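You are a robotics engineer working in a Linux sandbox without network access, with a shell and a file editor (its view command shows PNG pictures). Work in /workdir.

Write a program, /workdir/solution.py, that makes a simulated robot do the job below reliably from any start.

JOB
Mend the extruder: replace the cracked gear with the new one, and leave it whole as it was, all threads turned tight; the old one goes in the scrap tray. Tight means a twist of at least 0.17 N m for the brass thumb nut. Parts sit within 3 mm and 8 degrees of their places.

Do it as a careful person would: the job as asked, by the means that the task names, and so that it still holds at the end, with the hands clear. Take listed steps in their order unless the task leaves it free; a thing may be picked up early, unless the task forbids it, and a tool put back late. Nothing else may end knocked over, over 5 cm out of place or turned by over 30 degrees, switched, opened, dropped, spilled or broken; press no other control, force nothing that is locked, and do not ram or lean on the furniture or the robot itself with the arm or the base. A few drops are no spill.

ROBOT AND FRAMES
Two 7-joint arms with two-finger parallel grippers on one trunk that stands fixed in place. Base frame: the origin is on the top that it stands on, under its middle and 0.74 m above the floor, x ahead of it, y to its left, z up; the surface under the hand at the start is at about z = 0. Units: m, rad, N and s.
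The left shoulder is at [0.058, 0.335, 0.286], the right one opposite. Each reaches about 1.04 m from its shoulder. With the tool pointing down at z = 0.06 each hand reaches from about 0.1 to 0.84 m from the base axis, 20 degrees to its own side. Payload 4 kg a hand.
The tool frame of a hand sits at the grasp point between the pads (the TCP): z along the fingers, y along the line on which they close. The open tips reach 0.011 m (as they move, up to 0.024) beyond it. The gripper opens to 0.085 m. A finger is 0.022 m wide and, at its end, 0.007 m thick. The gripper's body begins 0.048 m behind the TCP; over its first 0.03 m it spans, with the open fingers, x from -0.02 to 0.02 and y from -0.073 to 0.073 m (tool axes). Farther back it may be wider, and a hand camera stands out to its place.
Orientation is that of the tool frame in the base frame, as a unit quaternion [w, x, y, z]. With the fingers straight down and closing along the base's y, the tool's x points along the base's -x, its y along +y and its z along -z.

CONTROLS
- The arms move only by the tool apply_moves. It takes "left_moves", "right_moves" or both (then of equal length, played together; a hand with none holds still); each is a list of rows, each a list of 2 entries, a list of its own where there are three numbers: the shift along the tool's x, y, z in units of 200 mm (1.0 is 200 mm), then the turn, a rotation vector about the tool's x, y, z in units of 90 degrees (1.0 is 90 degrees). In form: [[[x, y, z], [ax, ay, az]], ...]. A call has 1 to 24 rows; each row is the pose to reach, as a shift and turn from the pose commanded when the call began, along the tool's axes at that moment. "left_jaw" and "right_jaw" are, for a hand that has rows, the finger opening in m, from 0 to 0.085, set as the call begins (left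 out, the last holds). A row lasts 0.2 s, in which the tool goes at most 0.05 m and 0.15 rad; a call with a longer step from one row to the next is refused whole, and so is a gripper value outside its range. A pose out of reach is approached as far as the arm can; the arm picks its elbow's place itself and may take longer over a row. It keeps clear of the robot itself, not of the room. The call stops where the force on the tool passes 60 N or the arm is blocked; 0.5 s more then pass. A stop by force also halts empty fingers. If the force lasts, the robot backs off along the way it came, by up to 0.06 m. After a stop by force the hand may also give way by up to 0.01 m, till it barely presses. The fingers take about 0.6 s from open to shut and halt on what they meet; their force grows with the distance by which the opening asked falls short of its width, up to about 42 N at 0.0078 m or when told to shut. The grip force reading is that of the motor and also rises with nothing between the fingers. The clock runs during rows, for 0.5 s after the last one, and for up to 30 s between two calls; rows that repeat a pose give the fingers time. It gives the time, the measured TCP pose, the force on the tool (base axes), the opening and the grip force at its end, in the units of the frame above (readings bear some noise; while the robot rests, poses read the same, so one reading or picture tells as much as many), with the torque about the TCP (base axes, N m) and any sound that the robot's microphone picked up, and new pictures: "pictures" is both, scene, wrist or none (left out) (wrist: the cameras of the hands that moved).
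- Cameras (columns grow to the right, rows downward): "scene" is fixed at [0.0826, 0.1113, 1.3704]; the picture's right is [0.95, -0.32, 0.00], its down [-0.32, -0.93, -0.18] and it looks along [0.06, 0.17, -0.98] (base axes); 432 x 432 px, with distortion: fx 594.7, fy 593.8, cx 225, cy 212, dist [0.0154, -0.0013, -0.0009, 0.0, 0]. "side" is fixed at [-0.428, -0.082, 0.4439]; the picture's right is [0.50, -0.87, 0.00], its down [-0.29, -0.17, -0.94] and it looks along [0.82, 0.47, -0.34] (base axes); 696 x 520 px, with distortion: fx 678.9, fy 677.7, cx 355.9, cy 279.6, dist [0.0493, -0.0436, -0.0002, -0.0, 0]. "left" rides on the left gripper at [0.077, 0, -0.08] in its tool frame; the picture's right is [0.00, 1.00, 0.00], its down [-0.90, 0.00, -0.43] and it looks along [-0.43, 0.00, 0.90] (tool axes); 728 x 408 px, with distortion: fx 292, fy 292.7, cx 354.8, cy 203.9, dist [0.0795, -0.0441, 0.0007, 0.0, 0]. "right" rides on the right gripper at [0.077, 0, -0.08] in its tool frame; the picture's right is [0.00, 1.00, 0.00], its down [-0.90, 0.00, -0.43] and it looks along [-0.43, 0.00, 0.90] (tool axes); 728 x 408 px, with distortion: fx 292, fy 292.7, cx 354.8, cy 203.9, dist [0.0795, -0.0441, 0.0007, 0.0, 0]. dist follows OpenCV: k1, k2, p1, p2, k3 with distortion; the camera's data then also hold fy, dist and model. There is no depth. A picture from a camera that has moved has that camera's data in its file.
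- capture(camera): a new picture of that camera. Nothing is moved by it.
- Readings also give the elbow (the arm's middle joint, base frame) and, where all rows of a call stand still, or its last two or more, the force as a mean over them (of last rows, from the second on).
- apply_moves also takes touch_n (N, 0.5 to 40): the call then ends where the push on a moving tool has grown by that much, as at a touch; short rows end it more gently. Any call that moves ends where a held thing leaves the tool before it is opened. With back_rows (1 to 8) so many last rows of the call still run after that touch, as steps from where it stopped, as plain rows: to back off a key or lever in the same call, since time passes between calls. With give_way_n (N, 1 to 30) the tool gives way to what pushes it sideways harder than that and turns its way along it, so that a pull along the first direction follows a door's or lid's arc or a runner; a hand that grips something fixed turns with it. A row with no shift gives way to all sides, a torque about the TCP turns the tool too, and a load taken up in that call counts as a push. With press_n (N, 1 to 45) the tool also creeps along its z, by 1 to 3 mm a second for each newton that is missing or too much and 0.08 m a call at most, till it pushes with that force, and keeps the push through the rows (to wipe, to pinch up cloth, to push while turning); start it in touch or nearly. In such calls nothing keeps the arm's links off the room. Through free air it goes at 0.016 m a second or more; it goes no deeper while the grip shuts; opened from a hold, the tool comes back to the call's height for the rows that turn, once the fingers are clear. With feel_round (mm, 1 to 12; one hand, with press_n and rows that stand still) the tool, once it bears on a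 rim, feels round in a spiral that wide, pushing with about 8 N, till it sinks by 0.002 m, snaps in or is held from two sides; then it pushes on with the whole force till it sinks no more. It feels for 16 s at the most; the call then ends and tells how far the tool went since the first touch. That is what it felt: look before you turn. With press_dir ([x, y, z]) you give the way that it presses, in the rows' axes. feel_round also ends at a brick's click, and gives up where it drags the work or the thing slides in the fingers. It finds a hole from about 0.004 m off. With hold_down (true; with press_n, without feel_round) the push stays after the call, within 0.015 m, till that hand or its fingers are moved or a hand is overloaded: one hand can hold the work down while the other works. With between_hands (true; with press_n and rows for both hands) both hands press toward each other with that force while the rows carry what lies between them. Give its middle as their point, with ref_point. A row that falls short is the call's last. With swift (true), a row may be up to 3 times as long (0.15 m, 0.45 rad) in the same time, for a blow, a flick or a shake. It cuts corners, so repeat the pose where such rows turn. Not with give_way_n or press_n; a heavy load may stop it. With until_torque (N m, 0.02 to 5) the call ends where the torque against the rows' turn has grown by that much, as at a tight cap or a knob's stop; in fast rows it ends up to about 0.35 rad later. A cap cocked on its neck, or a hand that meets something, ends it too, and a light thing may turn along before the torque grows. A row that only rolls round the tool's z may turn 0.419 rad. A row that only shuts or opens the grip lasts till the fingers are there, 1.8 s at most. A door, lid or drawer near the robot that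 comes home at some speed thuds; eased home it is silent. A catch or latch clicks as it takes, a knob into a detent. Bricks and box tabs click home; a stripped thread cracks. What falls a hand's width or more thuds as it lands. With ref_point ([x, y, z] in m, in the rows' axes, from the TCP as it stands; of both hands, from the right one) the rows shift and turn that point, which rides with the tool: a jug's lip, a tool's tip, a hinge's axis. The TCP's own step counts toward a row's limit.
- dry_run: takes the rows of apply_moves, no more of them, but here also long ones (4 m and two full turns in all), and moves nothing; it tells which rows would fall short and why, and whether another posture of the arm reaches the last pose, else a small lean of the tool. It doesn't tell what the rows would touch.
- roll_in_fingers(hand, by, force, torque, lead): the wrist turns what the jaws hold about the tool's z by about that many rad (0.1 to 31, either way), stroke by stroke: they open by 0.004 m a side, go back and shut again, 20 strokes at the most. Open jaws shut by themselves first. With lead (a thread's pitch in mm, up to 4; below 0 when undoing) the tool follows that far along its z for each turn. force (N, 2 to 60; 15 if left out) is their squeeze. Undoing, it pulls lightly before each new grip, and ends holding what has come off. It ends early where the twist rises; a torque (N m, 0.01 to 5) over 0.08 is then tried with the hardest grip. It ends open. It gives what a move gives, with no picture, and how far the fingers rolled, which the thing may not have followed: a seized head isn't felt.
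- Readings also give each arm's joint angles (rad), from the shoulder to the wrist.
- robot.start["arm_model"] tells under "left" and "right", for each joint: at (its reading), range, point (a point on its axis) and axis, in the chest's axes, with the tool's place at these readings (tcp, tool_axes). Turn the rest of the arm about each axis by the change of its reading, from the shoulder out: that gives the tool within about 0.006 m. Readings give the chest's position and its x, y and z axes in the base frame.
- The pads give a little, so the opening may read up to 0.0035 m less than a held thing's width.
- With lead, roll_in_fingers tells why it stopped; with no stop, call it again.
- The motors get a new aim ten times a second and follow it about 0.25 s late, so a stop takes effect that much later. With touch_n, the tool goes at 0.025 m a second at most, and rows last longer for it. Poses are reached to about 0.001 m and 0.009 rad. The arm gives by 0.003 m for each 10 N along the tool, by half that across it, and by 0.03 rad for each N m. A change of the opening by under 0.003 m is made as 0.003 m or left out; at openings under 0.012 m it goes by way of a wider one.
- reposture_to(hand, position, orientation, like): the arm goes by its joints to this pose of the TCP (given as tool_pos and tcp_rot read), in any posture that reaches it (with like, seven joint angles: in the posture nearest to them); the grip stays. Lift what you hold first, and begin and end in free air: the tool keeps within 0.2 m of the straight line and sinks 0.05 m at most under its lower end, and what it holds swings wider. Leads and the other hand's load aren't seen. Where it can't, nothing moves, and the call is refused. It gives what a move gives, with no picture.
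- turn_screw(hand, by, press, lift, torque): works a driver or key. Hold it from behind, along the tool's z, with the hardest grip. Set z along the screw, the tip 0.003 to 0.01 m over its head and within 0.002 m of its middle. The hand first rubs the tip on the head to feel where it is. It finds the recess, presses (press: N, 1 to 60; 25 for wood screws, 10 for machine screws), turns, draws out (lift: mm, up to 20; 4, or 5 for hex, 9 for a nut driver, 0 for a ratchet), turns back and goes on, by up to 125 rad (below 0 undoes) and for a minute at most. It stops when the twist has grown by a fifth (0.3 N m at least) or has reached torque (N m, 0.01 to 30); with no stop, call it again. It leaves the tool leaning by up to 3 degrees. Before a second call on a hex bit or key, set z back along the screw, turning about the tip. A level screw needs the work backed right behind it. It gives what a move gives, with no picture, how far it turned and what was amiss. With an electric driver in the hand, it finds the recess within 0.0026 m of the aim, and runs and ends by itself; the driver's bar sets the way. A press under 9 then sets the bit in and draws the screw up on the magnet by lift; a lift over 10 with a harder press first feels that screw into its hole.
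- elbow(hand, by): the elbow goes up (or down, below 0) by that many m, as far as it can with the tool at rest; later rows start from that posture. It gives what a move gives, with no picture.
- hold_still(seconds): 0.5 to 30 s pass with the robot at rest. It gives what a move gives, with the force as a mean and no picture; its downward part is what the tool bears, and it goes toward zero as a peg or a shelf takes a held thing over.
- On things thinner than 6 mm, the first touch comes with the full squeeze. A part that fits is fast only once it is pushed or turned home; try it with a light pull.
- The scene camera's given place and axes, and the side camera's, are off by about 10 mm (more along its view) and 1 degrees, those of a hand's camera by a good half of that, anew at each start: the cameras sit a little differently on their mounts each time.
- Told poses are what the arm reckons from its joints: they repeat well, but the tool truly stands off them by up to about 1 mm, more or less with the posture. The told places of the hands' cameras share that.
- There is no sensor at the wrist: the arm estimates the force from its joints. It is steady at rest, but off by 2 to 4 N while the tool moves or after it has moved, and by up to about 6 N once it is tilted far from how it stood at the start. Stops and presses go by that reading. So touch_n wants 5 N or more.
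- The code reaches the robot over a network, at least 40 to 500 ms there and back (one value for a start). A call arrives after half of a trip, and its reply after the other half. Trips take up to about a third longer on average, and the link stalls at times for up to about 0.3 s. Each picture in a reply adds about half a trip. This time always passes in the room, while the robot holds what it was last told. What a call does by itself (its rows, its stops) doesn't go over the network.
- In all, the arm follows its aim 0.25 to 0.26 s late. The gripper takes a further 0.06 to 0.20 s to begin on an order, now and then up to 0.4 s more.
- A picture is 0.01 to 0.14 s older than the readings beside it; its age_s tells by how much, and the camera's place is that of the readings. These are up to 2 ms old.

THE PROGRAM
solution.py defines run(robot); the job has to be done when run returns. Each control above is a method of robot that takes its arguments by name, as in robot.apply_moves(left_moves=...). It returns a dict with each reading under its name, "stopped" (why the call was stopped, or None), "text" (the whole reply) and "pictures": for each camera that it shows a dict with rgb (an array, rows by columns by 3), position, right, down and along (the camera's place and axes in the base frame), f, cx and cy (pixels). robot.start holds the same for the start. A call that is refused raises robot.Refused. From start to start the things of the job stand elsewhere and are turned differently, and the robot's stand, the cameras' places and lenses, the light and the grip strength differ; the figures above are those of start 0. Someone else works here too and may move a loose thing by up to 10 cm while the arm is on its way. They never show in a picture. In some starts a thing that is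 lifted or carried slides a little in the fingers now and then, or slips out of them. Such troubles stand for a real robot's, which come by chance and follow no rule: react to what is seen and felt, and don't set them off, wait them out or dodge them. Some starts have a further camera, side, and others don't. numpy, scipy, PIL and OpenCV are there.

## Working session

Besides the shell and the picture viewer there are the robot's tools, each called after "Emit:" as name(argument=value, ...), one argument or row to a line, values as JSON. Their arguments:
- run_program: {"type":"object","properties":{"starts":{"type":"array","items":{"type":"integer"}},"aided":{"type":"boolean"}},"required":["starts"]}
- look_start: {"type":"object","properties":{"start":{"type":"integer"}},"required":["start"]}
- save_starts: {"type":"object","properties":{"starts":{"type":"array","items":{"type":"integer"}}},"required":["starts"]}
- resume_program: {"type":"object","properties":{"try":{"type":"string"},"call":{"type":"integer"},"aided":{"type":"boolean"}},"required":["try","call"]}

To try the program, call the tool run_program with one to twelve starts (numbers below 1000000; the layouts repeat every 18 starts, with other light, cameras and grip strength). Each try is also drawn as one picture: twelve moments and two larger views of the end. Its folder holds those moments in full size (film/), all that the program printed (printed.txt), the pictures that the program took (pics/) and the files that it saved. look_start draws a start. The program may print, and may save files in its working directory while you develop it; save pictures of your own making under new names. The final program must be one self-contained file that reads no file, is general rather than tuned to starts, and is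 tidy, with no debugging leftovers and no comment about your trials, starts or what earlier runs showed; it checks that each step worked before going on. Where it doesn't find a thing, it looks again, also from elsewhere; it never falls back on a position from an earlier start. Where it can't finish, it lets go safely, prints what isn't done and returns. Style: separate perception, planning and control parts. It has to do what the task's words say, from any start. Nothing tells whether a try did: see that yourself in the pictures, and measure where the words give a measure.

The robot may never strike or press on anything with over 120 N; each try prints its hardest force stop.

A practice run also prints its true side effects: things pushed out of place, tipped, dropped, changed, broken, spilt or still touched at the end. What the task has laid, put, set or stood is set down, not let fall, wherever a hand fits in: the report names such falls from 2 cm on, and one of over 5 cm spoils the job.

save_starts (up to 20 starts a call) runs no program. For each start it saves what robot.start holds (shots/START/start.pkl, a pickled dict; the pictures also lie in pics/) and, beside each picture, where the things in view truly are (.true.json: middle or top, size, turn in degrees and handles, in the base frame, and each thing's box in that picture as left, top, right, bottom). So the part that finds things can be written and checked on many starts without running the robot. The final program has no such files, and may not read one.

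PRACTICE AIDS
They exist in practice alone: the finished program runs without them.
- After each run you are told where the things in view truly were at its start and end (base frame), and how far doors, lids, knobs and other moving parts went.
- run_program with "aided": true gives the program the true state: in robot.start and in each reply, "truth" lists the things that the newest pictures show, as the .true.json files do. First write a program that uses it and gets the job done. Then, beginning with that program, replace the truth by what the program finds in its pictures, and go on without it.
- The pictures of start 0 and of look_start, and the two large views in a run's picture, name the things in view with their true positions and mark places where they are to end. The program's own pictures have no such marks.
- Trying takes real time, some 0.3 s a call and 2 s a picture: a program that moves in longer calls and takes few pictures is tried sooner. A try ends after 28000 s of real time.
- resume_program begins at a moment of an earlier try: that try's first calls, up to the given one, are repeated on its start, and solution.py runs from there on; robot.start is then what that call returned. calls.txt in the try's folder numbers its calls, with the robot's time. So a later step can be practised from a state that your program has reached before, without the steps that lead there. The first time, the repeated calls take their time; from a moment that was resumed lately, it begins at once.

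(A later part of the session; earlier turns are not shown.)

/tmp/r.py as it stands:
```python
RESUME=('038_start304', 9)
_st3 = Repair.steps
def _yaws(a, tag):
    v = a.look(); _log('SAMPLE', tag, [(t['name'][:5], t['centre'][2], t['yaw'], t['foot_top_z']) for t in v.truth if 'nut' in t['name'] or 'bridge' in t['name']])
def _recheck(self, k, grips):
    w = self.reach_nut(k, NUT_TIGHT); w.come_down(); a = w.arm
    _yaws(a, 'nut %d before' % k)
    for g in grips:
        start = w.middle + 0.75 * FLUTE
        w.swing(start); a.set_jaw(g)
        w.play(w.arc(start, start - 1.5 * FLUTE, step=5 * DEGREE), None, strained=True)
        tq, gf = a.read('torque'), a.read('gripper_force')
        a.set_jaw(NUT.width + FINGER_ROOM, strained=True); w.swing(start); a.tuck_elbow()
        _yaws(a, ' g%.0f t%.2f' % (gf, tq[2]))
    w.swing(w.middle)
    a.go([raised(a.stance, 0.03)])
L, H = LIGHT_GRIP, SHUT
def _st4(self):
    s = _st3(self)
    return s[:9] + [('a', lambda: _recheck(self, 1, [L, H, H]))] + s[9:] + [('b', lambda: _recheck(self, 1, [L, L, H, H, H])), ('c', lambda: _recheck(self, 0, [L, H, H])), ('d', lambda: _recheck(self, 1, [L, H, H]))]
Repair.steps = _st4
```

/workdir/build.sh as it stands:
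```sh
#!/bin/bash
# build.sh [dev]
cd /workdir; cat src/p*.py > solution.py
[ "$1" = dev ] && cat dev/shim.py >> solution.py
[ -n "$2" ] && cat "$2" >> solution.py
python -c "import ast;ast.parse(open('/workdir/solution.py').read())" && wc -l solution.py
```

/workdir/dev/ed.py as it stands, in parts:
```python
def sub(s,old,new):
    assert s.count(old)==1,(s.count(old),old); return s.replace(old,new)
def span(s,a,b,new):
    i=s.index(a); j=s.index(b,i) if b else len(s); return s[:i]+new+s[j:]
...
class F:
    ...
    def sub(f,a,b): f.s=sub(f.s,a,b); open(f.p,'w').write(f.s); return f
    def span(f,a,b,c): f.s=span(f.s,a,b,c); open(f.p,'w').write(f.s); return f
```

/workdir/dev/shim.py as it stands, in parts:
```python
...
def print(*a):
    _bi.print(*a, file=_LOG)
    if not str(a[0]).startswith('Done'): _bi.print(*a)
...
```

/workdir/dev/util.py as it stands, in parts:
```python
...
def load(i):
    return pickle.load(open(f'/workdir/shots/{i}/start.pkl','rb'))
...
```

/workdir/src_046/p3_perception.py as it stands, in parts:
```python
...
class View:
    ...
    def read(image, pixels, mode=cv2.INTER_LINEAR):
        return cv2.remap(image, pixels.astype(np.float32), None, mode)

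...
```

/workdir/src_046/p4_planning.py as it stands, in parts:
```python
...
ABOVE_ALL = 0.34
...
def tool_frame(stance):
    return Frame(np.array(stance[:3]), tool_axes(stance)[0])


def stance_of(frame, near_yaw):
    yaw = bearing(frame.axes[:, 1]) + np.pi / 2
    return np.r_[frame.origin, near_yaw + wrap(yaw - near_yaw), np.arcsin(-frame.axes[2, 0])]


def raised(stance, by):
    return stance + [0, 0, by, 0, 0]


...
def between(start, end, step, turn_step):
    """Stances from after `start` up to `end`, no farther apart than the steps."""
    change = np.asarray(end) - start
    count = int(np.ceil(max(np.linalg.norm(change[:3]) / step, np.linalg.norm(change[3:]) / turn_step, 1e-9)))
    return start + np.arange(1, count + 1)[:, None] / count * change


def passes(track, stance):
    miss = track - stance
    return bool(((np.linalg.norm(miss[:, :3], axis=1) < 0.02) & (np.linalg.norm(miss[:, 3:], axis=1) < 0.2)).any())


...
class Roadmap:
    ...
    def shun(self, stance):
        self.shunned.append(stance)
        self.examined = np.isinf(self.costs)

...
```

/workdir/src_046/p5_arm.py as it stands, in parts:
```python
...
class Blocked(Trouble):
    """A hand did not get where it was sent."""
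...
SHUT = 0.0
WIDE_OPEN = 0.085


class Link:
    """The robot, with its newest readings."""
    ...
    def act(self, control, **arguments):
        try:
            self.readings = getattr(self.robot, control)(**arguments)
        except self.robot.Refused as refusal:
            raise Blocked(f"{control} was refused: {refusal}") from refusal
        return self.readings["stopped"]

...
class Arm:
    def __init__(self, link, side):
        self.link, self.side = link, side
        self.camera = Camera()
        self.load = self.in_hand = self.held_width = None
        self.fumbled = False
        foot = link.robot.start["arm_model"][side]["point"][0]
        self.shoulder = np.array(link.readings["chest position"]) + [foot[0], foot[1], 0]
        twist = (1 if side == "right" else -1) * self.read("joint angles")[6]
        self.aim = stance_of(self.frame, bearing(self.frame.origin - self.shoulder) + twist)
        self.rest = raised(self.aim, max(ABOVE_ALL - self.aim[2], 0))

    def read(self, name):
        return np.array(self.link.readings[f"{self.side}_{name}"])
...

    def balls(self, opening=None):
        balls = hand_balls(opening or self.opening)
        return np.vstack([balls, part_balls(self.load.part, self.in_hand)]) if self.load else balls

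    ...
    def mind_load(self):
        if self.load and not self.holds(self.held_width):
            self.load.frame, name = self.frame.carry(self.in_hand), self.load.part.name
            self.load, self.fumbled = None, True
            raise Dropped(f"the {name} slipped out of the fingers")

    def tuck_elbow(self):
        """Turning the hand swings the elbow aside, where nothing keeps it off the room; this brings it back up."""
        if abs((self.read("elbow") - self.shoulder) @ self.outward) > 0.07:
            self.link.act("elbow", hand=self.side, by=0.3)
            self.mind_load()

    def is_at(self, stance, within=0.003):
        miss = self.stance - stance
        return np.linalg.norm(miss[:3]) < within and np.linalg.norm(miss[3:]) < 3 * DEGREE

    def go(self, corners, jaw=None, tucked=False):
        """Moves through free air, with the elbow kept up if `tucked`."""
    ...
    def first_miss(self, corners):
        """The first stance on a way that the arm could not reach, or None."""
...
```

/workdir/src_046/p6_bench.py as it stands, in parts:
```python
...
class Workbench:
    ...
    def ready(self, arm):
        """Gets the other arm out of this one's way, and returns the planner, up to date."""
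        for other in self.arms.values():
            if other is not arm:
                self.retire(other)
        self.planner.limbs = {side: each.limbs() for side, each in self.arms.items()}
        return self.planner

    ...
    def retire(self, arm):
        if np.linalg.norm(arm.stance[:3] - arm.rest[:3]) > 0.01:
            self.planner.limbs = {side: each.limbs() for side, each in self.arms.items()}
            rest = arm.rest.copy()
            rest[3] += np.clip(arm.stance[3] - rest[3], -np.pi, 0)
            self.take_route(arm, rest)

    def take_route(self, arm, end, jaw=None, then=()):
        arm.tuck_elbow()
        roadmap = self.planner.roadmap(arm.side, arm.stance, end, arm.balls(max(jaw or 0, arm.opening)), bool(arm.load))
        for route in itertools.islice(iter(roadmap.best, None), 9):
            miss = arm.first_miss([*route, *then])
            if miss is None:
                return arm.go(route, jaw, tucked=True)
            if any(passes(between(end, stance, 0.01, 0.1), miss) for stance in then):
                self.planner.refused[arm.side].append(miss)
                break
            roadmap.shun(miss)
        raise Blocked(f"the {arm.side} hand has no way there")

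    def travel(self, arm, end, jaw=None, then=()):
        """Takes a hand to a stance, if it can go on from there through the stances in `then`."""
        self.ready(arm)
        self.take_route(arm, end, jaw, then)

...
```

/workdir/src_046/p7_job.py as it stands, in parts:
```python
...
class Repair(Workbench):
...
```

```bash
cd /workdir && cat src/p7_job.py; cat dev/ed.py
```

```text
# =============================================================================
# Control: turning a nut
# =============================================================================

MOST_TWIST = 0.55
"""The twist, in N m, at which tightening ends even if the pads do not slide."""
LIGHT_GRIP = NUT.width - 0.002
PULL = 0.003


class Winder:
    """Turns a nut on its stud, stroke by stroke.

    `base` follows the middle of the nut's underside; `thread` is the turn that took it off, once that is known."""

    def __init__(self, arm, stroke, base, thread):
        self.arm, self.stroke, self.base, self.thread = arm, stroke, base, thread

    @property
    def width(self):
        return self.stroke.high - self.stroke.low

    @property
    def middle(self):
        return (self.stroke.low + self.stroke.high) / 2

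    def stance(self, yaw, rise=0.0):
        return grip_stance(NUT, self.base + rise * UP, yaw, self.stroke.lean)

    def arc(self, start, end, rise=0.0, step=None):
        """The stances that take the fingers round the nut from one yaw to another."""
        count = int(abs(end - start) / (step or (0.14 if abs(self.stroke.lean) > DEGREE else 0.4))) + 1
        return [self.stance(start + share * (end - start), share * rise) for share in np.arange(1, count + 1) / count]

    def try_out(self):
        """Narrows the stroke to what the arm can do, with a margin."""
        margin, middle = 5 * DEGREE, self.middle
        ends = [self.stroke.low - margin, self.stroke.high + margin]
        for k, lift in itertools.product((0, 1), (0, 0.018)):
            stances = raised(np.array([self.stance(middle), *self.arc(middle, ends[k], step=5 * DEGREE)]), lift)
            short = self.arm.first_shortfall(stances)
            ends[k] = stances[-1 if short is None else max(short - 1, 0), 3]
        self.stroke.low, self.stroke.high = ends[0] + margin, ends[1] - margin

    def come_down(self):
        for _ in range(3):
            if self.arm.descend(self.stance(self.middle)) < 0.002:
                return
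            self.arm.go([self.stance(self.middle, 0.02)])
        raise Trouble("the fingers do not get round the nut")

    def play(self, stances, jaw, **options):
        """Plays a stroke. If the arm does not get to its end, later ones are shorter."""
        stopped = self.arm.move(stances, jaw, **options) or ""
        reached, margin = self.arm.stance[3], (15 if stopped else 2) * DEGREE
        if "blocked" in stopped or not (stopped or abs(stances[-1][3] - reached) < 3 * DEGREE):
            if stances[-1][3] > stances[0][3]:
                self.stroke.high = reached - margin
            else:
                self.stroke.low = reached + margin
        if "passed its limit" in stopped or self.width < FLUTE:
            self.arm.set_jaw(NUT.width + FINGER_ROOM)
            raise Blocked("the fingers could not go round the nut")
        return stopped

    def swing(self, yaw):
        """Lets go of the nut and turns the open fingers round it."""
        here = self.arm.aim[3]
        self.play([self.stance(here)] * 3 + self.arc(here, yaw), NUT.width + FINGER_ROOM, strained=True)
        end = self.stance(np.clip(yaw, self.stroke.low, self.stroke.high))
        if not self.arm.is_at(end, 0.002):
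            self.arm.go([end])

    def wind(self, sense, jaw, pull=False):
        """One stroke: off if `sense` is 1, on if it is -1. Returns whether the nut then follows a light pull."""
        self.swing(self.stroke.low if sense > 0 else self.stroke.high)
        start, end = (self.stroke.low, self.stroke.high)[::sense]
        rise = np.clip(self.base[2] + PITCH * (end - start) / FULL_TURN, NUT_TIGHT, NUT_LOOSE + 0.001) - self.base[2]
        stances = [self.stance(start)] * 3 + self.arc(start, end, rise) + [self.stance(end, rise + PULL)] * 2 * pull
        self.play(stances, jaw)
        if not self.arm.holds(NUT.width):
            self.arm.fumbled = True
            raise Dropped("the nut is not between the fingers")
        self.base = self.base + rise * UP
        return pull and stances[-1][2] - self.arm.stance[2] < PULL / 2

    def unscrew(self, nut):
        """Turns the nut till it comes off, and lifts it clear. The first time, that tells its thread's length."""
        arm, turned = self.arm, 0.0
        self.come_down()
        while turned < 12 * FULL_TURN:
            turned += self.width
            if not self.wind(1, SHUT, pull=bool(turned + self.thread > 3 * FULL_TURN)):
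                continue
            nut.frame = Frame.upright(self.base + PULL * UP)
            arm.take_measured(nut)
            known, self.thread = self.thread, self.thread or turned
            if arm.ease_up(0.009):
                arm.move(raised(np.array(self.arc(self.stroke.high, self.middle)), 0.012))
                arm.go([raised(arm.stance, 0.02)])
                return arm
            self.thread = known
            arm.release()
        raise Trouble("the nut does not come off")

    def catch(self):
        """Turns the loose nut till its thread holds against a pull; returns how far that surely has gone."""
        turned = 0.0
        for _ in range(int(6 * FULL_TURN / self.width)):
            turned += self.width
            if self.wind(-1, LIGHT_GRIP, pull=bool(turned > FULL_TURN)):
                self.base, turned = np.r_[self.base[:2], NUT_LOOSE], FULL_TURN / 2
            elif turned > FULL_TURN:
                return turned
        raise Trouble("the nut does not catch on its thread")

    def screw_on(self, loose):
        """Turns the nut on till it stalls twice running; returns whether it did so at once."""
        self.come_down()
        turned = start = self.catch() if loose else self.thread
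        while turned < self.thread or not (self.tighten() and self.tighten()):
            if turned > self.thread + 4 * FULL_TURN:
                raise Trouble("the nut does not get tight")
            turned += self.width
            self.wind(-1, LIGHT_GRIP)
        self.swing(self.middle)
        self.arm.go([raised(self.arm.stance, 0.03)])
        return turned == start

    def tighten(self):
        """Turns the nut on by a flute and a half with the hardest grip, and returns whether it has stalled.

        These pads slide round the nut only at about 0.4 N m, so one that is seen to stand still is tight."""
        arm, start = self.arm, self.middle + 0.75 * FLUTE
        self.swing(start)
        before = arm.look()
        arm.set_jaw(SHUT)
        stances = self.arc(start, start - 1.5 * FLUTE, step=5 * DEGREE)
        stopped = self.play(stances, None, strained=True, until_torque=MOST_TWIST)
        gripped = arm.holds(NUT.width)
        arm.set_jaw(NUT.width + FINGER_ROOM, strained=True)
        self.swing(start)
        after = arm.look()
        arm.tuck_elbow()
        return gripped and (stillness(before, after, self.base) > 0.5 or "torque" in stopped)


# =============================================================================
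# Control: the repair
# =============================================================================

SCRAPPING = "putting the cracked gear in the tray"
"""The one step on which the later ones do not depend."""


class Repair(Workbench):
    def __init__(self, robot):
        super().__init__(robot)
        self.worker = self.new_gear = self.old_gear = self.bridge = None
        self.nuts, self.winders = [], {}

    def steps(self):
        return [("finding the parts", self.survey),
                ("taking the first nut off", lambda: self.take_nut_off(0)),
                ("taking the second nut off", lambda: self.take_nut_off(1)),
                ("taking the bridge off", self.take_bridge_off),
                ("taking the cracked gear off", self.take_old_gear_off),
                (SCRAPPING, self.scrap_old_gear),
                ("fitting the new gear", self.fit_new_gear),
                ("fitting the bridge", self.fit_bridge),
                ("tightening the second nut", lambda: self.put_nut_on(1)),
                ("tightening the first nut", lambda: self.put_nut_on(0)),
                ("going over the nuts again", self.go_over_nuts)]

    def seat(self, x, z):
        return self.extruder.frame.nudged([x, 0, z, 0, 0, 0])

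    def assembly(self):
        """The extruder and the parts that are on it."""
        return [thing for thing in self.standing() if thing is self.extruder or thing.frame.origin[2] > 0.03]

    # ---- finding the parts ----

    def survey(self):
        for arm in self.arms.values():
            arm.go([arm.rest])
        self.surveyed.append(self.overview())
        self.extruder = self.discover(EXTRUDER, BENCH_MIDDLE)
        for arm in self.arms.values():
            away = arm.shoulder - self.extruder.frame.origin
            if np.hypot(*away[:2]) < 0.35:
                arm.rest[:2] = (arm.shoulder + 0.48 * heading(np.clip(bearing(away), -np.pi / 2, np.pi / 2)))[:2]
        self.remap()
        studs = [self.seat(x, NUT_TIGHT).origin for x in STUD_X]
        self.worker = max(self.arms.values(), key=lambda each: self.unhindered().freedom(each.side, studs))
        self.measure_extruder(self.worker)
        self.new_gear = self.discover(NEW_GEAR, self.extruder.frame.origin)
        self.tray = self.discover(TRAY, self.new_gear.frame.origin)
        self.remap()
        self.nuts = [self.add(NUT, self.seat(x, NUT_TIGHT)) for x in STUD_X]
        self.bridge = self.add(BRIDGE, self.seat(0, PLATE_TOP))
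        self.old_gear = self.add(OLD_GEAR, self.seat(SHAFT_X, GEAR_SEAT))

    def discover(self, part, near):
        """Finds a part in the surveyed views, or else by looking round, beginning `near` a place."""
        frame = self.recall(part)
        if frame is None:
            sought = Thing(part, Frame.upright(near))
            self.remap()
            if not self.hunt(sought):
                raise Trouble(f"the {part.name} is nowhere to be seen")
            frame = sought.frame
        return self.add(part, frame)

    def measure_extruder(self, arm):
        for _ in range(3):
            self.ready(arm)
            self.surveyed.append(self.overview())
            view = self.look_at(arm, self.extruder.frame.origin, ABOVE_ALL)
            found = self.spot(view, self.extruder, (0.1,))
            if found is None:
                self.hunt(self.extruder)
                continue
            self.extruder.frame = found.frame.grounded()
            self.surveyed.append(self.overview())
            self.map_surroundings([view])
            views = self.calibrate_on(arm, self.extruder, view, found)
            if views:
                self.map_surroundings(views)
                self.surveyed += views
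                return
        raise Trouble("the extruder could not be measured")

    def map_surroundings(self, closeups):
        """Makes the scene camera agree with the hand's on where the extruder is, and maps the bench."""
        origin = self.extruder.frame.origin
        best = best_of(search(view, EXTRUDER, origin, 0.06) for view in self.surveyed)
        if best.score > EXTRUDER.doubt:
            self.overhead.mount[:3] += self.surveyed[0].told.axes.T @ (origin - best.frame.origin)
        self.planner.things = [self.extruder]
        frame = self.recall(LEAFLET, closeups[:1])
        if frame:
            closer = [locate(view, LEAFLET, frame.origin, 0.03) for view in closeups if view.camera.calibrated]
            self.add(LEAFLET, best_of([Sighting(frame, 0.0), *filter(None, closer)]).frame)
        self.remap()

    # ---- taking apart ----

    def take_off(self, thing, seat, lift, stow):
        """Lifts a part from its seat and stows it on the table or in the tray, again if it slips back."""
        for _ in range(6):
            with suppress(Dropped, Blocked):
                arm = lift()
                if stow(arm) or self.spot(arm.look(), thing, (0.02,)):
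                    return
            if not self.recover(thing, seat):
                return
        raise Trouble(f"the {thing.part.name} is still on its seat")

    def lift_off(self, thing, grips):
        """Takes a part off its pins and returns the arm that holds it."""
        seat = thing.frame.origin
        for _ in range(4):
            arm, grip = self.hover(thing, grips)
            if not thing.part.long:
                found = search(arm.look(), thing.part, seat, 0.003, on_table=False)
                thing.frame = Frame.upright(seat, found.frame.yaw)
            if not self.grasp(arm, thing, grip):
                continue
            top = raised(arm.stance, STUD_TOP + 0.015 - seat[2])
            if arm.ease_up(top[2] - arm.stance[2]):
                return arm
            arm.release()
            thing.frame = Frame.upright(seat, thing.frame.yaw)
            arm.go([top])
        raise Trouble(f"the {thing.part.name} does not come off")

    def winders_for(self, index, base):
        """Yields the ways to turn a nut, beginning with one that has served before."""
        known = self.winders.get(index)
        if known:
            known.base = base
            yield known
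        for stroke in self.unhindered().strokes(self.worker.side, base, self.assembly())[:6]:
            yield Winder(self.worker, stroke, base, known.thread if known else 0.0)

    def reach_nut(self, index, z):
        """Brings the hand over a nut on its stud, and returns the winder for it."""
        for winder in self.winders_for(index, self.seat(STUD_X[index], z).origin):
            low = winder.stance(winder.middle)
            with suppress(Blocked):
                self.travel(self.worker, raised(low, 0.03), NUT.width + FINGER_ROOM, then=[low])
                if winder is not self.winders.get(index):
                    winder.try_out()
                if winder.width > 1.5 * FLUTE:
                    self.winders[index] = winder
                    return winder
        raise Trouble("no hand has room to turn the nut")

    def bridge_grips(self):
        return self.grips(BRIDGE, [(self.bridge.frame, self.assembly())], sides=[self.worker.side])

    def bridge_berth(self):
        """Points along the best place to put the bridge down, which the nuts are to leave free."""
        for grip in self.bridge_grips()[:1]:
            hold = Hold.plain(grip.side, BRIDGE, grip.lean, grip.yaws[0] - self.bridge.frame.yaw)
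            found = self.planner.parking(self.bridge, [hold], self.extruder.frame.origin, grip.yaws[0])
            if found:
                return list(found[0].outward([(x, 0, 0) for x in (-0.05, 0, 0.05)]))
        return []

    def take_nut_off(self, index):
        nut, berth = self.nuts[index], self.bridge_berth()
        self.take_off(nut, self.seat(STUD_X[index], NUT_LOOSE),
                      lambda: self.reach_nut(index, nut.frame.origin[2]).unscrew(nut),
                      lambda arm: self.park(arm, shun=berth))

    def take_bridge_off(self):
        bridge = self.bridge
        self.take_off(bridge, bridge.frame, lambda: self.lift_off(bridge, self.bridge_grips()), self.park)

    def take_old_gear_off(self):
        gear, sides = self.old_gear, [self.worker.side]
        seat = (gear.frame, self.assembly())
        plain = self.grips(gear.part, [seat], sides=sides)
        direct = [grip for grip in self.grips(gear.part, [seat, self.tray_floor()], sides=sides)
                  if grip.cost < plain[0].cost + 4]
        self.take_off(gear, gear.frame, lambda: self.lift_off(gear, direct + plain), self.discard)

    def scrap_old_gear(self):
        gear = self.old_gear
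        for _ in range(6):
            if self.scrapped(gear):
                return
            with suppress(Dropped, Blocked):
                arm, _ = self.fetch(gear, self.scrap_grips)
                if self.scrapped(gear) or (arm and self.discard(arm)):
                    return
            self.recover(gear)
        raise Trouble("the cracked gear is not in the tray")

    def scrap_grips(self):
        """The grips on the cracked gear while it stands on the table; those that reach the tray come first."""
        gear, here = self.old_gear, (self.old_gear.frame, [self.old_gear])
        if self.scrapped(gear):
            return []
        return self.grips(gear.part, [here, self.tray_floor()])[:3] + self.grips(gear.part, [here])

    # ---- putting together ----

    def put_on(self, thing, seat, mouth, sink, yaw=None, leans=LEANS):
        """Brings a loose part onto its pins, whose tops are at `mouth`; `sink` works it down if it stops short."""
        depth = mouth - seat.origin[2]
        clear = max(depth + 0.012, EXTRUDER.size[2] + 0.015 - seat.origin[2])
        for attempt in range(8):
            try:
                arm, grip = self.fetch_for(thing, (seat, self.assembly()), sides=[self.worker.side], leans=leans)

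                def seated():
                    aim = grip.yaws[1] if yaw is None else yaw
                    if thing.part.long:
                        aim += wrap(seat.yaw + yaw_lead(arm.in_hand, grip.lean) - aim)
                    return placing_stance(arm.in_hand, seat.origin, aim)

                self.travel(arm, raised(seated(), clear), then=[seated()])
                if not arm.check_hold() and attempt % 3 < 2:
                    self.park(arm)
                    continue
                low = seated()
                arm.go([raised(low, depth + 0.006)])
                arm.descend(raised(low, -0.004))
                if not sink(arm, lambda: arm.stance[2] - low[2]) and arm.ease_up(low[2] + clear - arm.stance[2]):
                    self.park(arm)
                    continue
                arm.release()
                arm.go([raised(low, 0.03)])
                thing.frame = seat
                if sits_at(arm.look(), thing.part, seat):
                    return
            except (Dropped, Blocked):
                pass
            if self.recover(thing, seat):
                return
        raise Trouble(f"the {thing.part.name} does not go on")

    @staticmethod
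    def feel_down(arm, gap, enough=0.0018):
        for radius in (3, 5):
            if gap() > enough:
                arm.press([arm.stance] * 2, 8, feel_round=radius)
        return gap() <= enough

    def mesh(self, arm, gap):
        """Feels the gear onto its shaft, then turns it by a tooth or so, till it drops in beside the pinion."""
        if not self.feel_down(arm, gap, 0.012):
            return False
        sense = 1 if arm.stance[3] < self.planner.facing(arm.side, arm.stance) else -1
        for _ in range(12):
            if gap() < 0.0018:
                return True
            base = arm.frame.carry(arm.in_hand).origin
            turns = (1, 2, 3, 3, 3) if gap() > 0.007 else (0, 0, 0, 0, 0)
            arm.press([placing_stance(arm.in_hand, base, arm.stance[3] + sense * k * DEGREE) for k in turns], 5)
        return gap() < 0.0018

    def fit_new_gear(self):
        self.put_on(self.new_gear, self.seat(SHAFT_X, GEAR_SEAT), SHAFT_TOP, self.mesh)

    def fit_bridge(self):
        self.put_on(self.bridge, self.seat(0, PLATE_TOP), STUD_TOP, self.feel_down)

    def put_nut_on(self, index):
        nut, winder, seat = self.nuts[index], self.winders[index], self.seat(STUD_X[index], NUT_LOOSE)
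        on_stud = False
        for _ in range(3):
            if not on_stud:
                self.put_on(nut, seat, STUD_TOP, self.feel_down, winder.middle, [winder.stroke.lean])
            try:
                self.reach_nut(index, NUT_LOOSE).screw_on(loose=True)
            except (Dropped, Blocked):
                on_stud = self.recover(nut, seat)
                continue
            nut.frame = self.seat(STUD_X[index], NUT_TIGHT)
            return
        raise Trouble("the nut does not stay on its stud")

    def go_over_nuts(self):
        """Tightening one nut eases the other, so they are tightened in turn till one no longer yields."""
        index = 1
        for _ in range(6):
            with suppress(Dropped, Blocked):
                if self.reach_nut(index, NUT_TIGHT).screw_on(loose=False):
                    return
                index = 1 - index
        raise Trouble("the nuts do not stay tight")

    # ---- ending ----

    def let_go(self, arm):
        if arm.load:
            self.park(arm)
        elif arm.stance[2] < 0.125:
            arm.set_jaw(max(arm.opening, NUT.width + FINGER_ROOM))
            arm.go([raised(arm.stance, 0.03)])

    def stand_down(self):
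        """Sets down whatever is held, and takes the hands away."""
        for _, arm in itertools.product(range(2), self.arms.values()):
            try:
                self.let_go(arm)
                self.retire(arm)
            except Trouble as trouble:
                print(f"The {arm.side} hand did not get clear: {trouble}.")


def run(robot):
    repair = Repair(robot)
    steps = dict(repair.steps())
    for name in list(steps):
        try:
            steps[name]()
        except Exception as trouble:
            print(f"Stopped while {name}: {trouble}.")
            if name != SCRAPPING:
                break
            repair.stand_down()
        else:
            print(f"Done: {name}.")
            del steps[name]
    repair.stand_down()
    if steps:
        print("Not done: " + ", ".join(steps) + ".")
def sub(s,old,new):
    assert s.count(old)==1,(s.count(old),old); return s.replace(old,new)
def span(s,a,b,new):
    i=s.index(a); j=s.index(b,i) if b else len(s); return s[:i]+new+s[j:]
import glob
class F:
    def __init__(f,k): f.p=glob.glob('/workdir/src/p%s_*.py'%k)[0] if isinstance(k,int) else k; f.s=open(f.p).read()
    def sub(f,a,b): f.s=sub(f.s,a,b); open(f.p,'w').write(f.s); return f
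    def span(f,a,b,c): f.s=span(f.s,a,b,c); open(f.p,'w').write(f.s); return f
```

```bash
cd /workdir/dev && python - <<'EOF'
import pickle,glob,numpy as np
J=[]
for f in sorted(glob.glob('../shots/*/start.pkl')):
    s=pickle.load(open(f,'rb')); J.append([s['left_joint angles'],s['right_joint angles']])
J=np.array(J); print(len(J)); print(J.min(0).round(2)); print(J.max(0).round(2))
from ed import F
F(5).sub('''WIDE_OPEN = 0.085
''','''WIDE_OPEN = 0.085
SWING_HEIGHT = ABOVE_ALL + 0.06
"""Where a move by the joints begins and ends, as the hand may sink on the way."""
''').sub('''        self.rest = raised(self.aim, max(ABOVE_ALL - self.aim[2], 0))
''','''        self.rest = raised(self.aim, max(ABOVE_ALL - self.aim[2], 0))
        self.outset = raised(self.aim, SWING_HEIGHT - self.aim[2]), self.read("joint angles").tolist()
''').sub('''    def balls(self, opening=None):''','''    @property
    def mirrored(self):
        """Whether the shoulder or the wrist is bent over backward, which brings other joints near their ends."""
        return self.read("joint angles")[[1, 5]].min() < 0

    def balls(self, opening=None):''').sub('''    def is_at(self, stance, within=0.003):''','''    def regain_posture(self):
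        """Goes by the joints to the posture in which the arm began."""
        stance, joints = self.outset
        self.link.act("reposture_to", hand=self.side, position=stance[:3].tolist(), like=joints,
                      orientation=np.roll(Rotation.from_matrix(tool_frame(stance).axes).as_quat(), 1).tolist())
        self.aim = stance_of(self.frame, stance[3])
        self.mind_load()

    def is_at(self, stance, within=0.003):''')
F(6).span('''    def take_route(self, arm, end''','''    def travel(self, arm''','''    def find_route(self, arm, end, jaw=None, then=()):
        """The corners of a way to a stance from which the arm can go on through those in `then`; or None."""
        roadmap = self.planner.roadmap(arm.side, arm.stance, end, arm.balls(max(jaw or 0, arm.opening)), bool(arm.load))
        for route in itertools.islice(iter(roadmap.best, None), 9):
            miss = arm.first_miss([*route, *then])
            if miss is None:
                return route
            if any(passes(between(end, stance, 0.01, 0.1), miss) for stance in then):
                if not arm.mirrored:
                    self.planner.refused[arm.side].append(miss)
                break
            roadmap.shun(miss)
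        return None

    def take_route(self, arm, end, jaw=None, then=()):
        arm.tuck_elbow()
        route = self.find_route(arm, end, jaw, then)
        if route is None and arm.mirrored:
            way_up = self.find_route(arm, raised(arm.stance, SWING_HEIGHT - arm.stance[2]) * [1, 1, 1, 1, 0])
            if way_up:
                arm.go(way_up)
                arm.regain_posture()
                route = self.find_route(arm, end, jaw, then)
        if route is None:
            raise Blocked(f"the {arm.side} hand has no way there")
        arm.go(route, jaw, tucked=True)

''').sub('''        """Gets the other arm out of this one's way, and returns the planner, up to date."""
        for other in self.arms.values():
            if other is not arm:
                self.retire(other)
''','''        """Gets the other arm out of this one's way, if it can, and returns the planner, up to date."""
        for other in self.arms.values():
            if other is not arm:
                with suppress(Blocked):
                    self.retire(other)
''').sub('''        """Takes a hand to a stance, if it can go on from there through the stances in `then`."""
''','')
EOF
cd /workdir; echo "RESUME=('047_start1021', 6)" > /tmp/r.py; ./build.sh dev /tmp/r.py
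```

```text
55
[[-0.48  0.08  0.26  1.3  -0.37  1.23 -2.8 ]
 [ 0.69  0.36 -0.06  1.01 -0.04  1.25  2.23]]
[[ 0.62  0.45  1.38  1.76 -0.02  1.61 -2.32]
 [ 0.95  0.66  0.1   1.47  0.03  1.66  2.4 ]]
2850 solution.py
```

Emit:
resume_program(
  try="046_start1021",
  call=224,
  aided=true,
)

```text
start 1021: the program ran to its end; ended at 466 s after 16 calls; force stops 0; side effects: none; picture: runs/050_start1021/film.png
truly, at the start (base frame, m): gear middle [0.278, 0.334, 0.013], turned 109.0 degrees; idler bridge middle [0.067, 0.166, 0.055], turned -133.0 degrees; brass thumb nut middle [0.105, 0.207, 0.078], turned -133.0 degrees; brass thumb nut middle [0.029, 0.125, 0.078], turned -133.0 degrees; cracked gear middle [0.062, 0.16, 0.052], turned -133.0 degrees; tray top [0.241, 0.474, 0.004], turned -36.0 degrees; leaflet middle [0.353, 0.138, 0.133], turned -132.0 degrees; scrap tray middle [0.241, 0.474, 0.015], turned -36.0 degrees
truly, at the end (base frame, m): gear middle [0.278, 0.334, 0.013], turned 109.0 degrees; idler bridge middle [0.188, 0.287, 0.017], turned 120.0 degrees; brass thumb nut middle [-0.053, 0.207, 0.007], turned -57.0 degrees; brass thumb nut middle [0.128, -0.053, 0.007], turned 103.0 degrees; cracked gear middle [0.242, 0.474, 0.017], turned 41.0 degrees; tray top [0.241, 0.474, 0.004], turned -36.0 degrees; leaflet middle [0.353, 0.138, 0.133], turned -132.0 degrees
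(12) SAMPLE CRASH
Traceback (most recent call last):
  File "solution.py", line 2824, in inner
    try: step()
         ~~~~^^
  File "solution.py", line 2623, in fit_new_gear
    self.put_on(self.new_gear, self.seat(SHAFT_X, GEAR_SEAT), SHAFT_TOP, self.mesh)
    ~~~~~~~~~~~^^^^^^^^^^^^^^^^^^^^^^^^^^^^^^^^^^^^^^^^^^^^^^^^^^^^^^^^^^^^^^^^^^^^
  File "solution.py", line 2573, in put_on
    arm, grip = self.fetch_for(thing, (seat, self.assembly()), sides=[self.worker.side], leans=leans)
                ~~~~~~~~~~~~~~^^^^^^^^^^^^^^^^^^^^^^^^^^^^^^^^^^^^^^^^^^^^^^^^^^^^^^^^^^^^^^^^^^^^^^^
  File "solution.py", line 2050, in fetch_for
    arm, grip = self.fetch(thing, suited)
                ~~~~~~~~~~^^^^^^^^^^^^^^^
  File "solution.py", line 1977, in fetch
    arm, grip = self.hover(thing, grips)
                ~~~~~~~~~~^^^^^^^^^^^^^^
  File "solution.py", line 1952, in hover
    self.travel(arm, raised(low, HOVER), thing.part.width + FINGER_ROOM, then=[low])
    ~~~~~~~~~~~^^^^^^^^^^^^^^^^^^^^^^^^^^^^^^^^^^^^^^^^^^^^^^^^^^^^^^^^^^^^^^^^^^^^^
  File "solution.py", line 1926, in travel
    self.ready(arm)
    ~~~~~~~~~~^^^^^
  File "solution.py", line 1882, in ready
    self.retire(other)
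    ~~~~~~~~~~~^^^^^^^
  File "solution.py", line 1896, in retire
    self.take_route(arm, rest)
    ~~~~~~~~~~~~~~~^^^^^^^^^^^
  File "solution.py", line 1919, in take_route
    arm.regain_posture()
    ~~~~~~~~~~~~~~~~~~^^
  File "solution.py", line 1570, in regain_posture
    stance, joints = self.outset
                     ^^^^^^^^^^^
AttributeError: 'Arm' object has no attribute 'outset'

Stopped while fitting the new gear: 'Arm' object has no attribute 'outset'.
Not done: fitting the new gear, fitting the bridge, tightening the second nut, tightening the first nut, going over the nuts again.
(16) real 51 s, cpu 16 s, calls 16, pictures 0
```

```bash
cd /workdir; python -c "
import json;d=json.load(open('runs/046_start1021/pics/000_left.json'));print(d['position'])"
cat > /tmp/r.py <<'EOF'
RESUME=('047_start1021', 6)
_i3 = Repair.__init__
def _init3(self, robot):
    _i3(self, robot)
    for s, a in self.arms.items():
        m = robot.start['arm_model'][s]
        a.outset = np.r_[m['tcp'][:2], SWING_HEIGHT, a.rest[3], 0], m['at']
Repair.__init__ = _init3
EOF
./build.sh dev /tmp/r.py
```

```text
[0.3651, 0.5893, 0.3731]
2857 solution.py
```

Emit:
resume_program(
  try="046_start1021",
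  call=224,
  aided=true,
)

```text
start 1021: the program ran to its end; ended at 942 s after 268 calls; force stops 0; side effects: none; picture: runs/051_start1021/film.png
truly, at the start (base frame, m): gear middle [0.278, 0.334, 0.013], turned 109.0 degrees; idler bridge middle [0.067, 0.166, 0.055], turned -133.0 degrees; brass thumb nut middle [0.105, 0.207, 0.078], turned -133.0 degrees; brass thumb nut middle [0.029, 0.125, 0.078], turned -133.0 degrees; cracked gear middle [0.062, 0.16, 0.052], turned -133.0 degrees; tray top [0.241, 0.474, 0.004], turned -36.0 degrees; leaflet middle [0.353, 0.138, 0.133], turned -132.0 degrees; scrap tray middle [0.241, 0.474, 0.015], turned -36.0 degrees
truly, at the end (base frame, m): gear middle [0.062, 0.161, 0.052], turned 102.0 degrees; idler bridge middle [0.068, 0.167, 0.055], turned -133.0 degrees; brass thumb nut middle [0.105, 0.207, 0.078], turned -96.0 degrees; brass thumb nut middle [0.029, 0.125, 0.078], turned -62.0 degrees; cracked gear middle [0.242, 0.474, 0.017], turned 41.0 degrees; tray top [0.241, 0.474, 0.004], turned -36.0 degrees; leaflet middle [0.353, 0.138, 0.133], turned -132.0 degrees
(268) real 1148 s, cpu 20 s, calls 268, pictures 38 [0.071, 0.085, 0.085]
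```

```bash
cd /workdir/dev; python lg.py 051_start1021 0 30 | cut -c1-260
```

```text
=== step 6 begins after call 0
#1 t440.8 elbow tuck_elbow<retire<ready n0 {'hand': 'left', 'by': 0.3} p[0.2541 0.4791 0.1605] y23.5 l19.9 o0.0244 g0 F[-1.2, 0.5, 0.6] q7 0.67 e-0.14
#2 dry find_route<retire<ready | left hand would fall short: row 6, 7, 8, 9, 10, 11, 12, 13, 14, 15 (row 6: joint 1 at its end (1 is at the shoulder); short by 0.013 m and 0.0 rad; another posture of 
#3 dry find_route<retire<ready | left hand would fall short: row 7, 8, 9, 10, 11, 12, 13, 14, 15, 16, 17, 18, 19 (row 7: joint 1 at its end (1 is at the shoulder); short by 0.032 m and 0.0 rad; anothe
#4 dry find_route<retire<ready | left hand would fall short: row 11, 12, 13, 14, 15, 16, 17, 18, 19, 20, 21, 22 (row 11: joint 1 at its end (1 is at the shoulder); short by 0.033 m and 0.035 rad; anot
#5 dry find_route<retire<ready | left hand would fall short: row 8, 9, 10, 11, 12, 13, 14, 15, 16, 17, 18, 19, 20, 21 (row 8: joint 1 at its end (1 is at the shoulder); short by 0.035 m and 0.052 rad;
#6 dry find_route<retire<ready | left hand would fall short: row 12, 13, 14, 15, 16, 17, 18, 19, 20 (row 12: joint 1 at its end (1 is at the shoulder); short by 0.039 m and 0.017 rad; another posture 
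#7 dry find_route<retire<ready | left hand would fall short: row 7, 8, 9, 10, 11, 12, 13, 14, 15, 16, 17, 18, 19 (row 7: joint 1 at its end (1 is at the shoulder); short by 0.007 m and 0.017 rad; anot
#8 dry find_route<retire<ready | left hand would fall short: row 5, 6, 7, 8, 9, 10, 11, 12, 13, 14, 15, 16, 17, 18, 19 (row 5: joint 1 at its end (1 is at the shoulder); short by 0.011 m and 0.017 rad
#9 dry find_route<retire<ready | left hand would fall short: row 10, 11, 12, 13, 14, 15, 16, 17, 18, 19, 20, 21, 22 (row 10: joint 1 at its end (1 is at the shoulder); short by 0.013 m and 0.017 rad; 
#10 dry find_route<retire<ready | left hand would fall short: row 3, 4, 5, 6, 7, 8, 9, 10, 11, 12, 13, 14, 15, 16, 17, 18, 19, 20, 21, 22 (row 3: joint 1 at its end (1 is at the shoulder); short by 0.
#12 t458.9 l go<retire<ready n6 p[0.254 0.4797 0.3996] y23.3 l-0.2 o0.0244 g0 F[-1.3, -0.4, -0.8] q7 -0.08 e0.11
#13 t466.6 reposture_to regain_posture<retire<ready n0 {'hand': 'left', 'position': [0.4419, 0.5903, 0.4], 'like': [-0.30491, 0.39305, 0.44384, 1.43867, -0.17017, 1.34722, -2.3836], 'orientation': [0.
#15 t469.4 l go<retire<ready n10 p[0.2504 0.6993 0.3698] y101.6 l-0.0 o0.0240 g0 F[-2.0, -0.7, 0.4] q7 -0.64 e-0.00
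#16 t472.0 l go<retire<ready n10 p[0.0599 0.8101 0.3414] y23.3 l0.2 o0.0244 g0 F[-1.4, 0.1, -0.5] q7 1.18 e0.00
#18 t475.3 r go<travel<hover n8 j0.025 p[0.3532 0.1507 0.3499] y130.5 l-0.1 o0.0244 g0 F[-0.4, 0.0, 1.1] q7 1.24 e-0.01
#19 t477.6 r go<travel<hover n8 j0.025 p[0.2776 0.3304 0.1081] y71.6 l0.1 o0.0244 g0 F[0.1, 0.8, 1.1] q7 0.05 e0.01
 search new gear reach 0.035 score 1.00 [0.2784 0.3337 0. ]
 locate new gear 0.78 [0.2784 0.3338 0. ] ERR [ 0.4 -0.2 0. ] yaw -0.1 
#21 t478.9 r go<grasp<fetch n2 p[0.2791 0.3334 0.0665] y71.7 l0.1 o0.0244 g0 F[-0.9, -0.8, 1.9] q7 0.05 e0.01
#22 t480.7 r descend<close_on<grasp n6 p[0.2784 0.3346 0.0399] y71.7 l-0.1 o0.0244 g0 F[0.4, -1.6, 3.7] q7 0.05 e0.01
#23 t482.8 r set_jaw<close_on<grasp n1 j0.0 p[0.2785 0.3347 0.0401] y71.7 l-0.1 o0.0140 g36 F[0.4, -1.6, 5.3] q7 0.05 e0.01
 take_measured new gear 0.64 moved [-0.2 0.1 0. ] in hand [-0.9 -0.2 40.1] ERR [ 0. -0.1 -0. ] yaw -0.6 
#25 t484.0 r go<fetch<fetch_for n2 p[0.278 0.3339 0.0787] y71.7 l-0.0 o0.0140 g36 F[-2.2, -0.1, 0.0] q7 0.05 e0.01
#27 t486.6 r go<travel<put_on n9 p[0.0628 0.1613 0.142 ] y59.6 l-0.5 o0.0140 g36 F[-0.7, 0.3, 3.5] q7 -0.39 e0.03
 in hand new gear 0.67 change [-0.3 -0.1 -0.3] tilt 0.4 ERR [0. 0.6 0.6] yaw -0.7 
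#29 t487.9 r go<put_on<fit_new_gear n1 p[0.0632 0.1609 0.1169] y60.1 l-0.3 o0.0140 g36 F[-0.1, 0.7, 2.2] q7 -0.38 e0.03
#30 t490.2 r descend<put_on<fit_new_gear n9 p[0.0631 0.1614 0.0888] y59.6 l-0.1 o0.0136 g36 F[-1.1, -0.9, 1.0] q7 -0.38 e0.03 STOP row 8: touch
```

```bash
cd /workdir; ./build.sh dev; python dev/lint.py 120 v
```

```text
2849 solution.py
```

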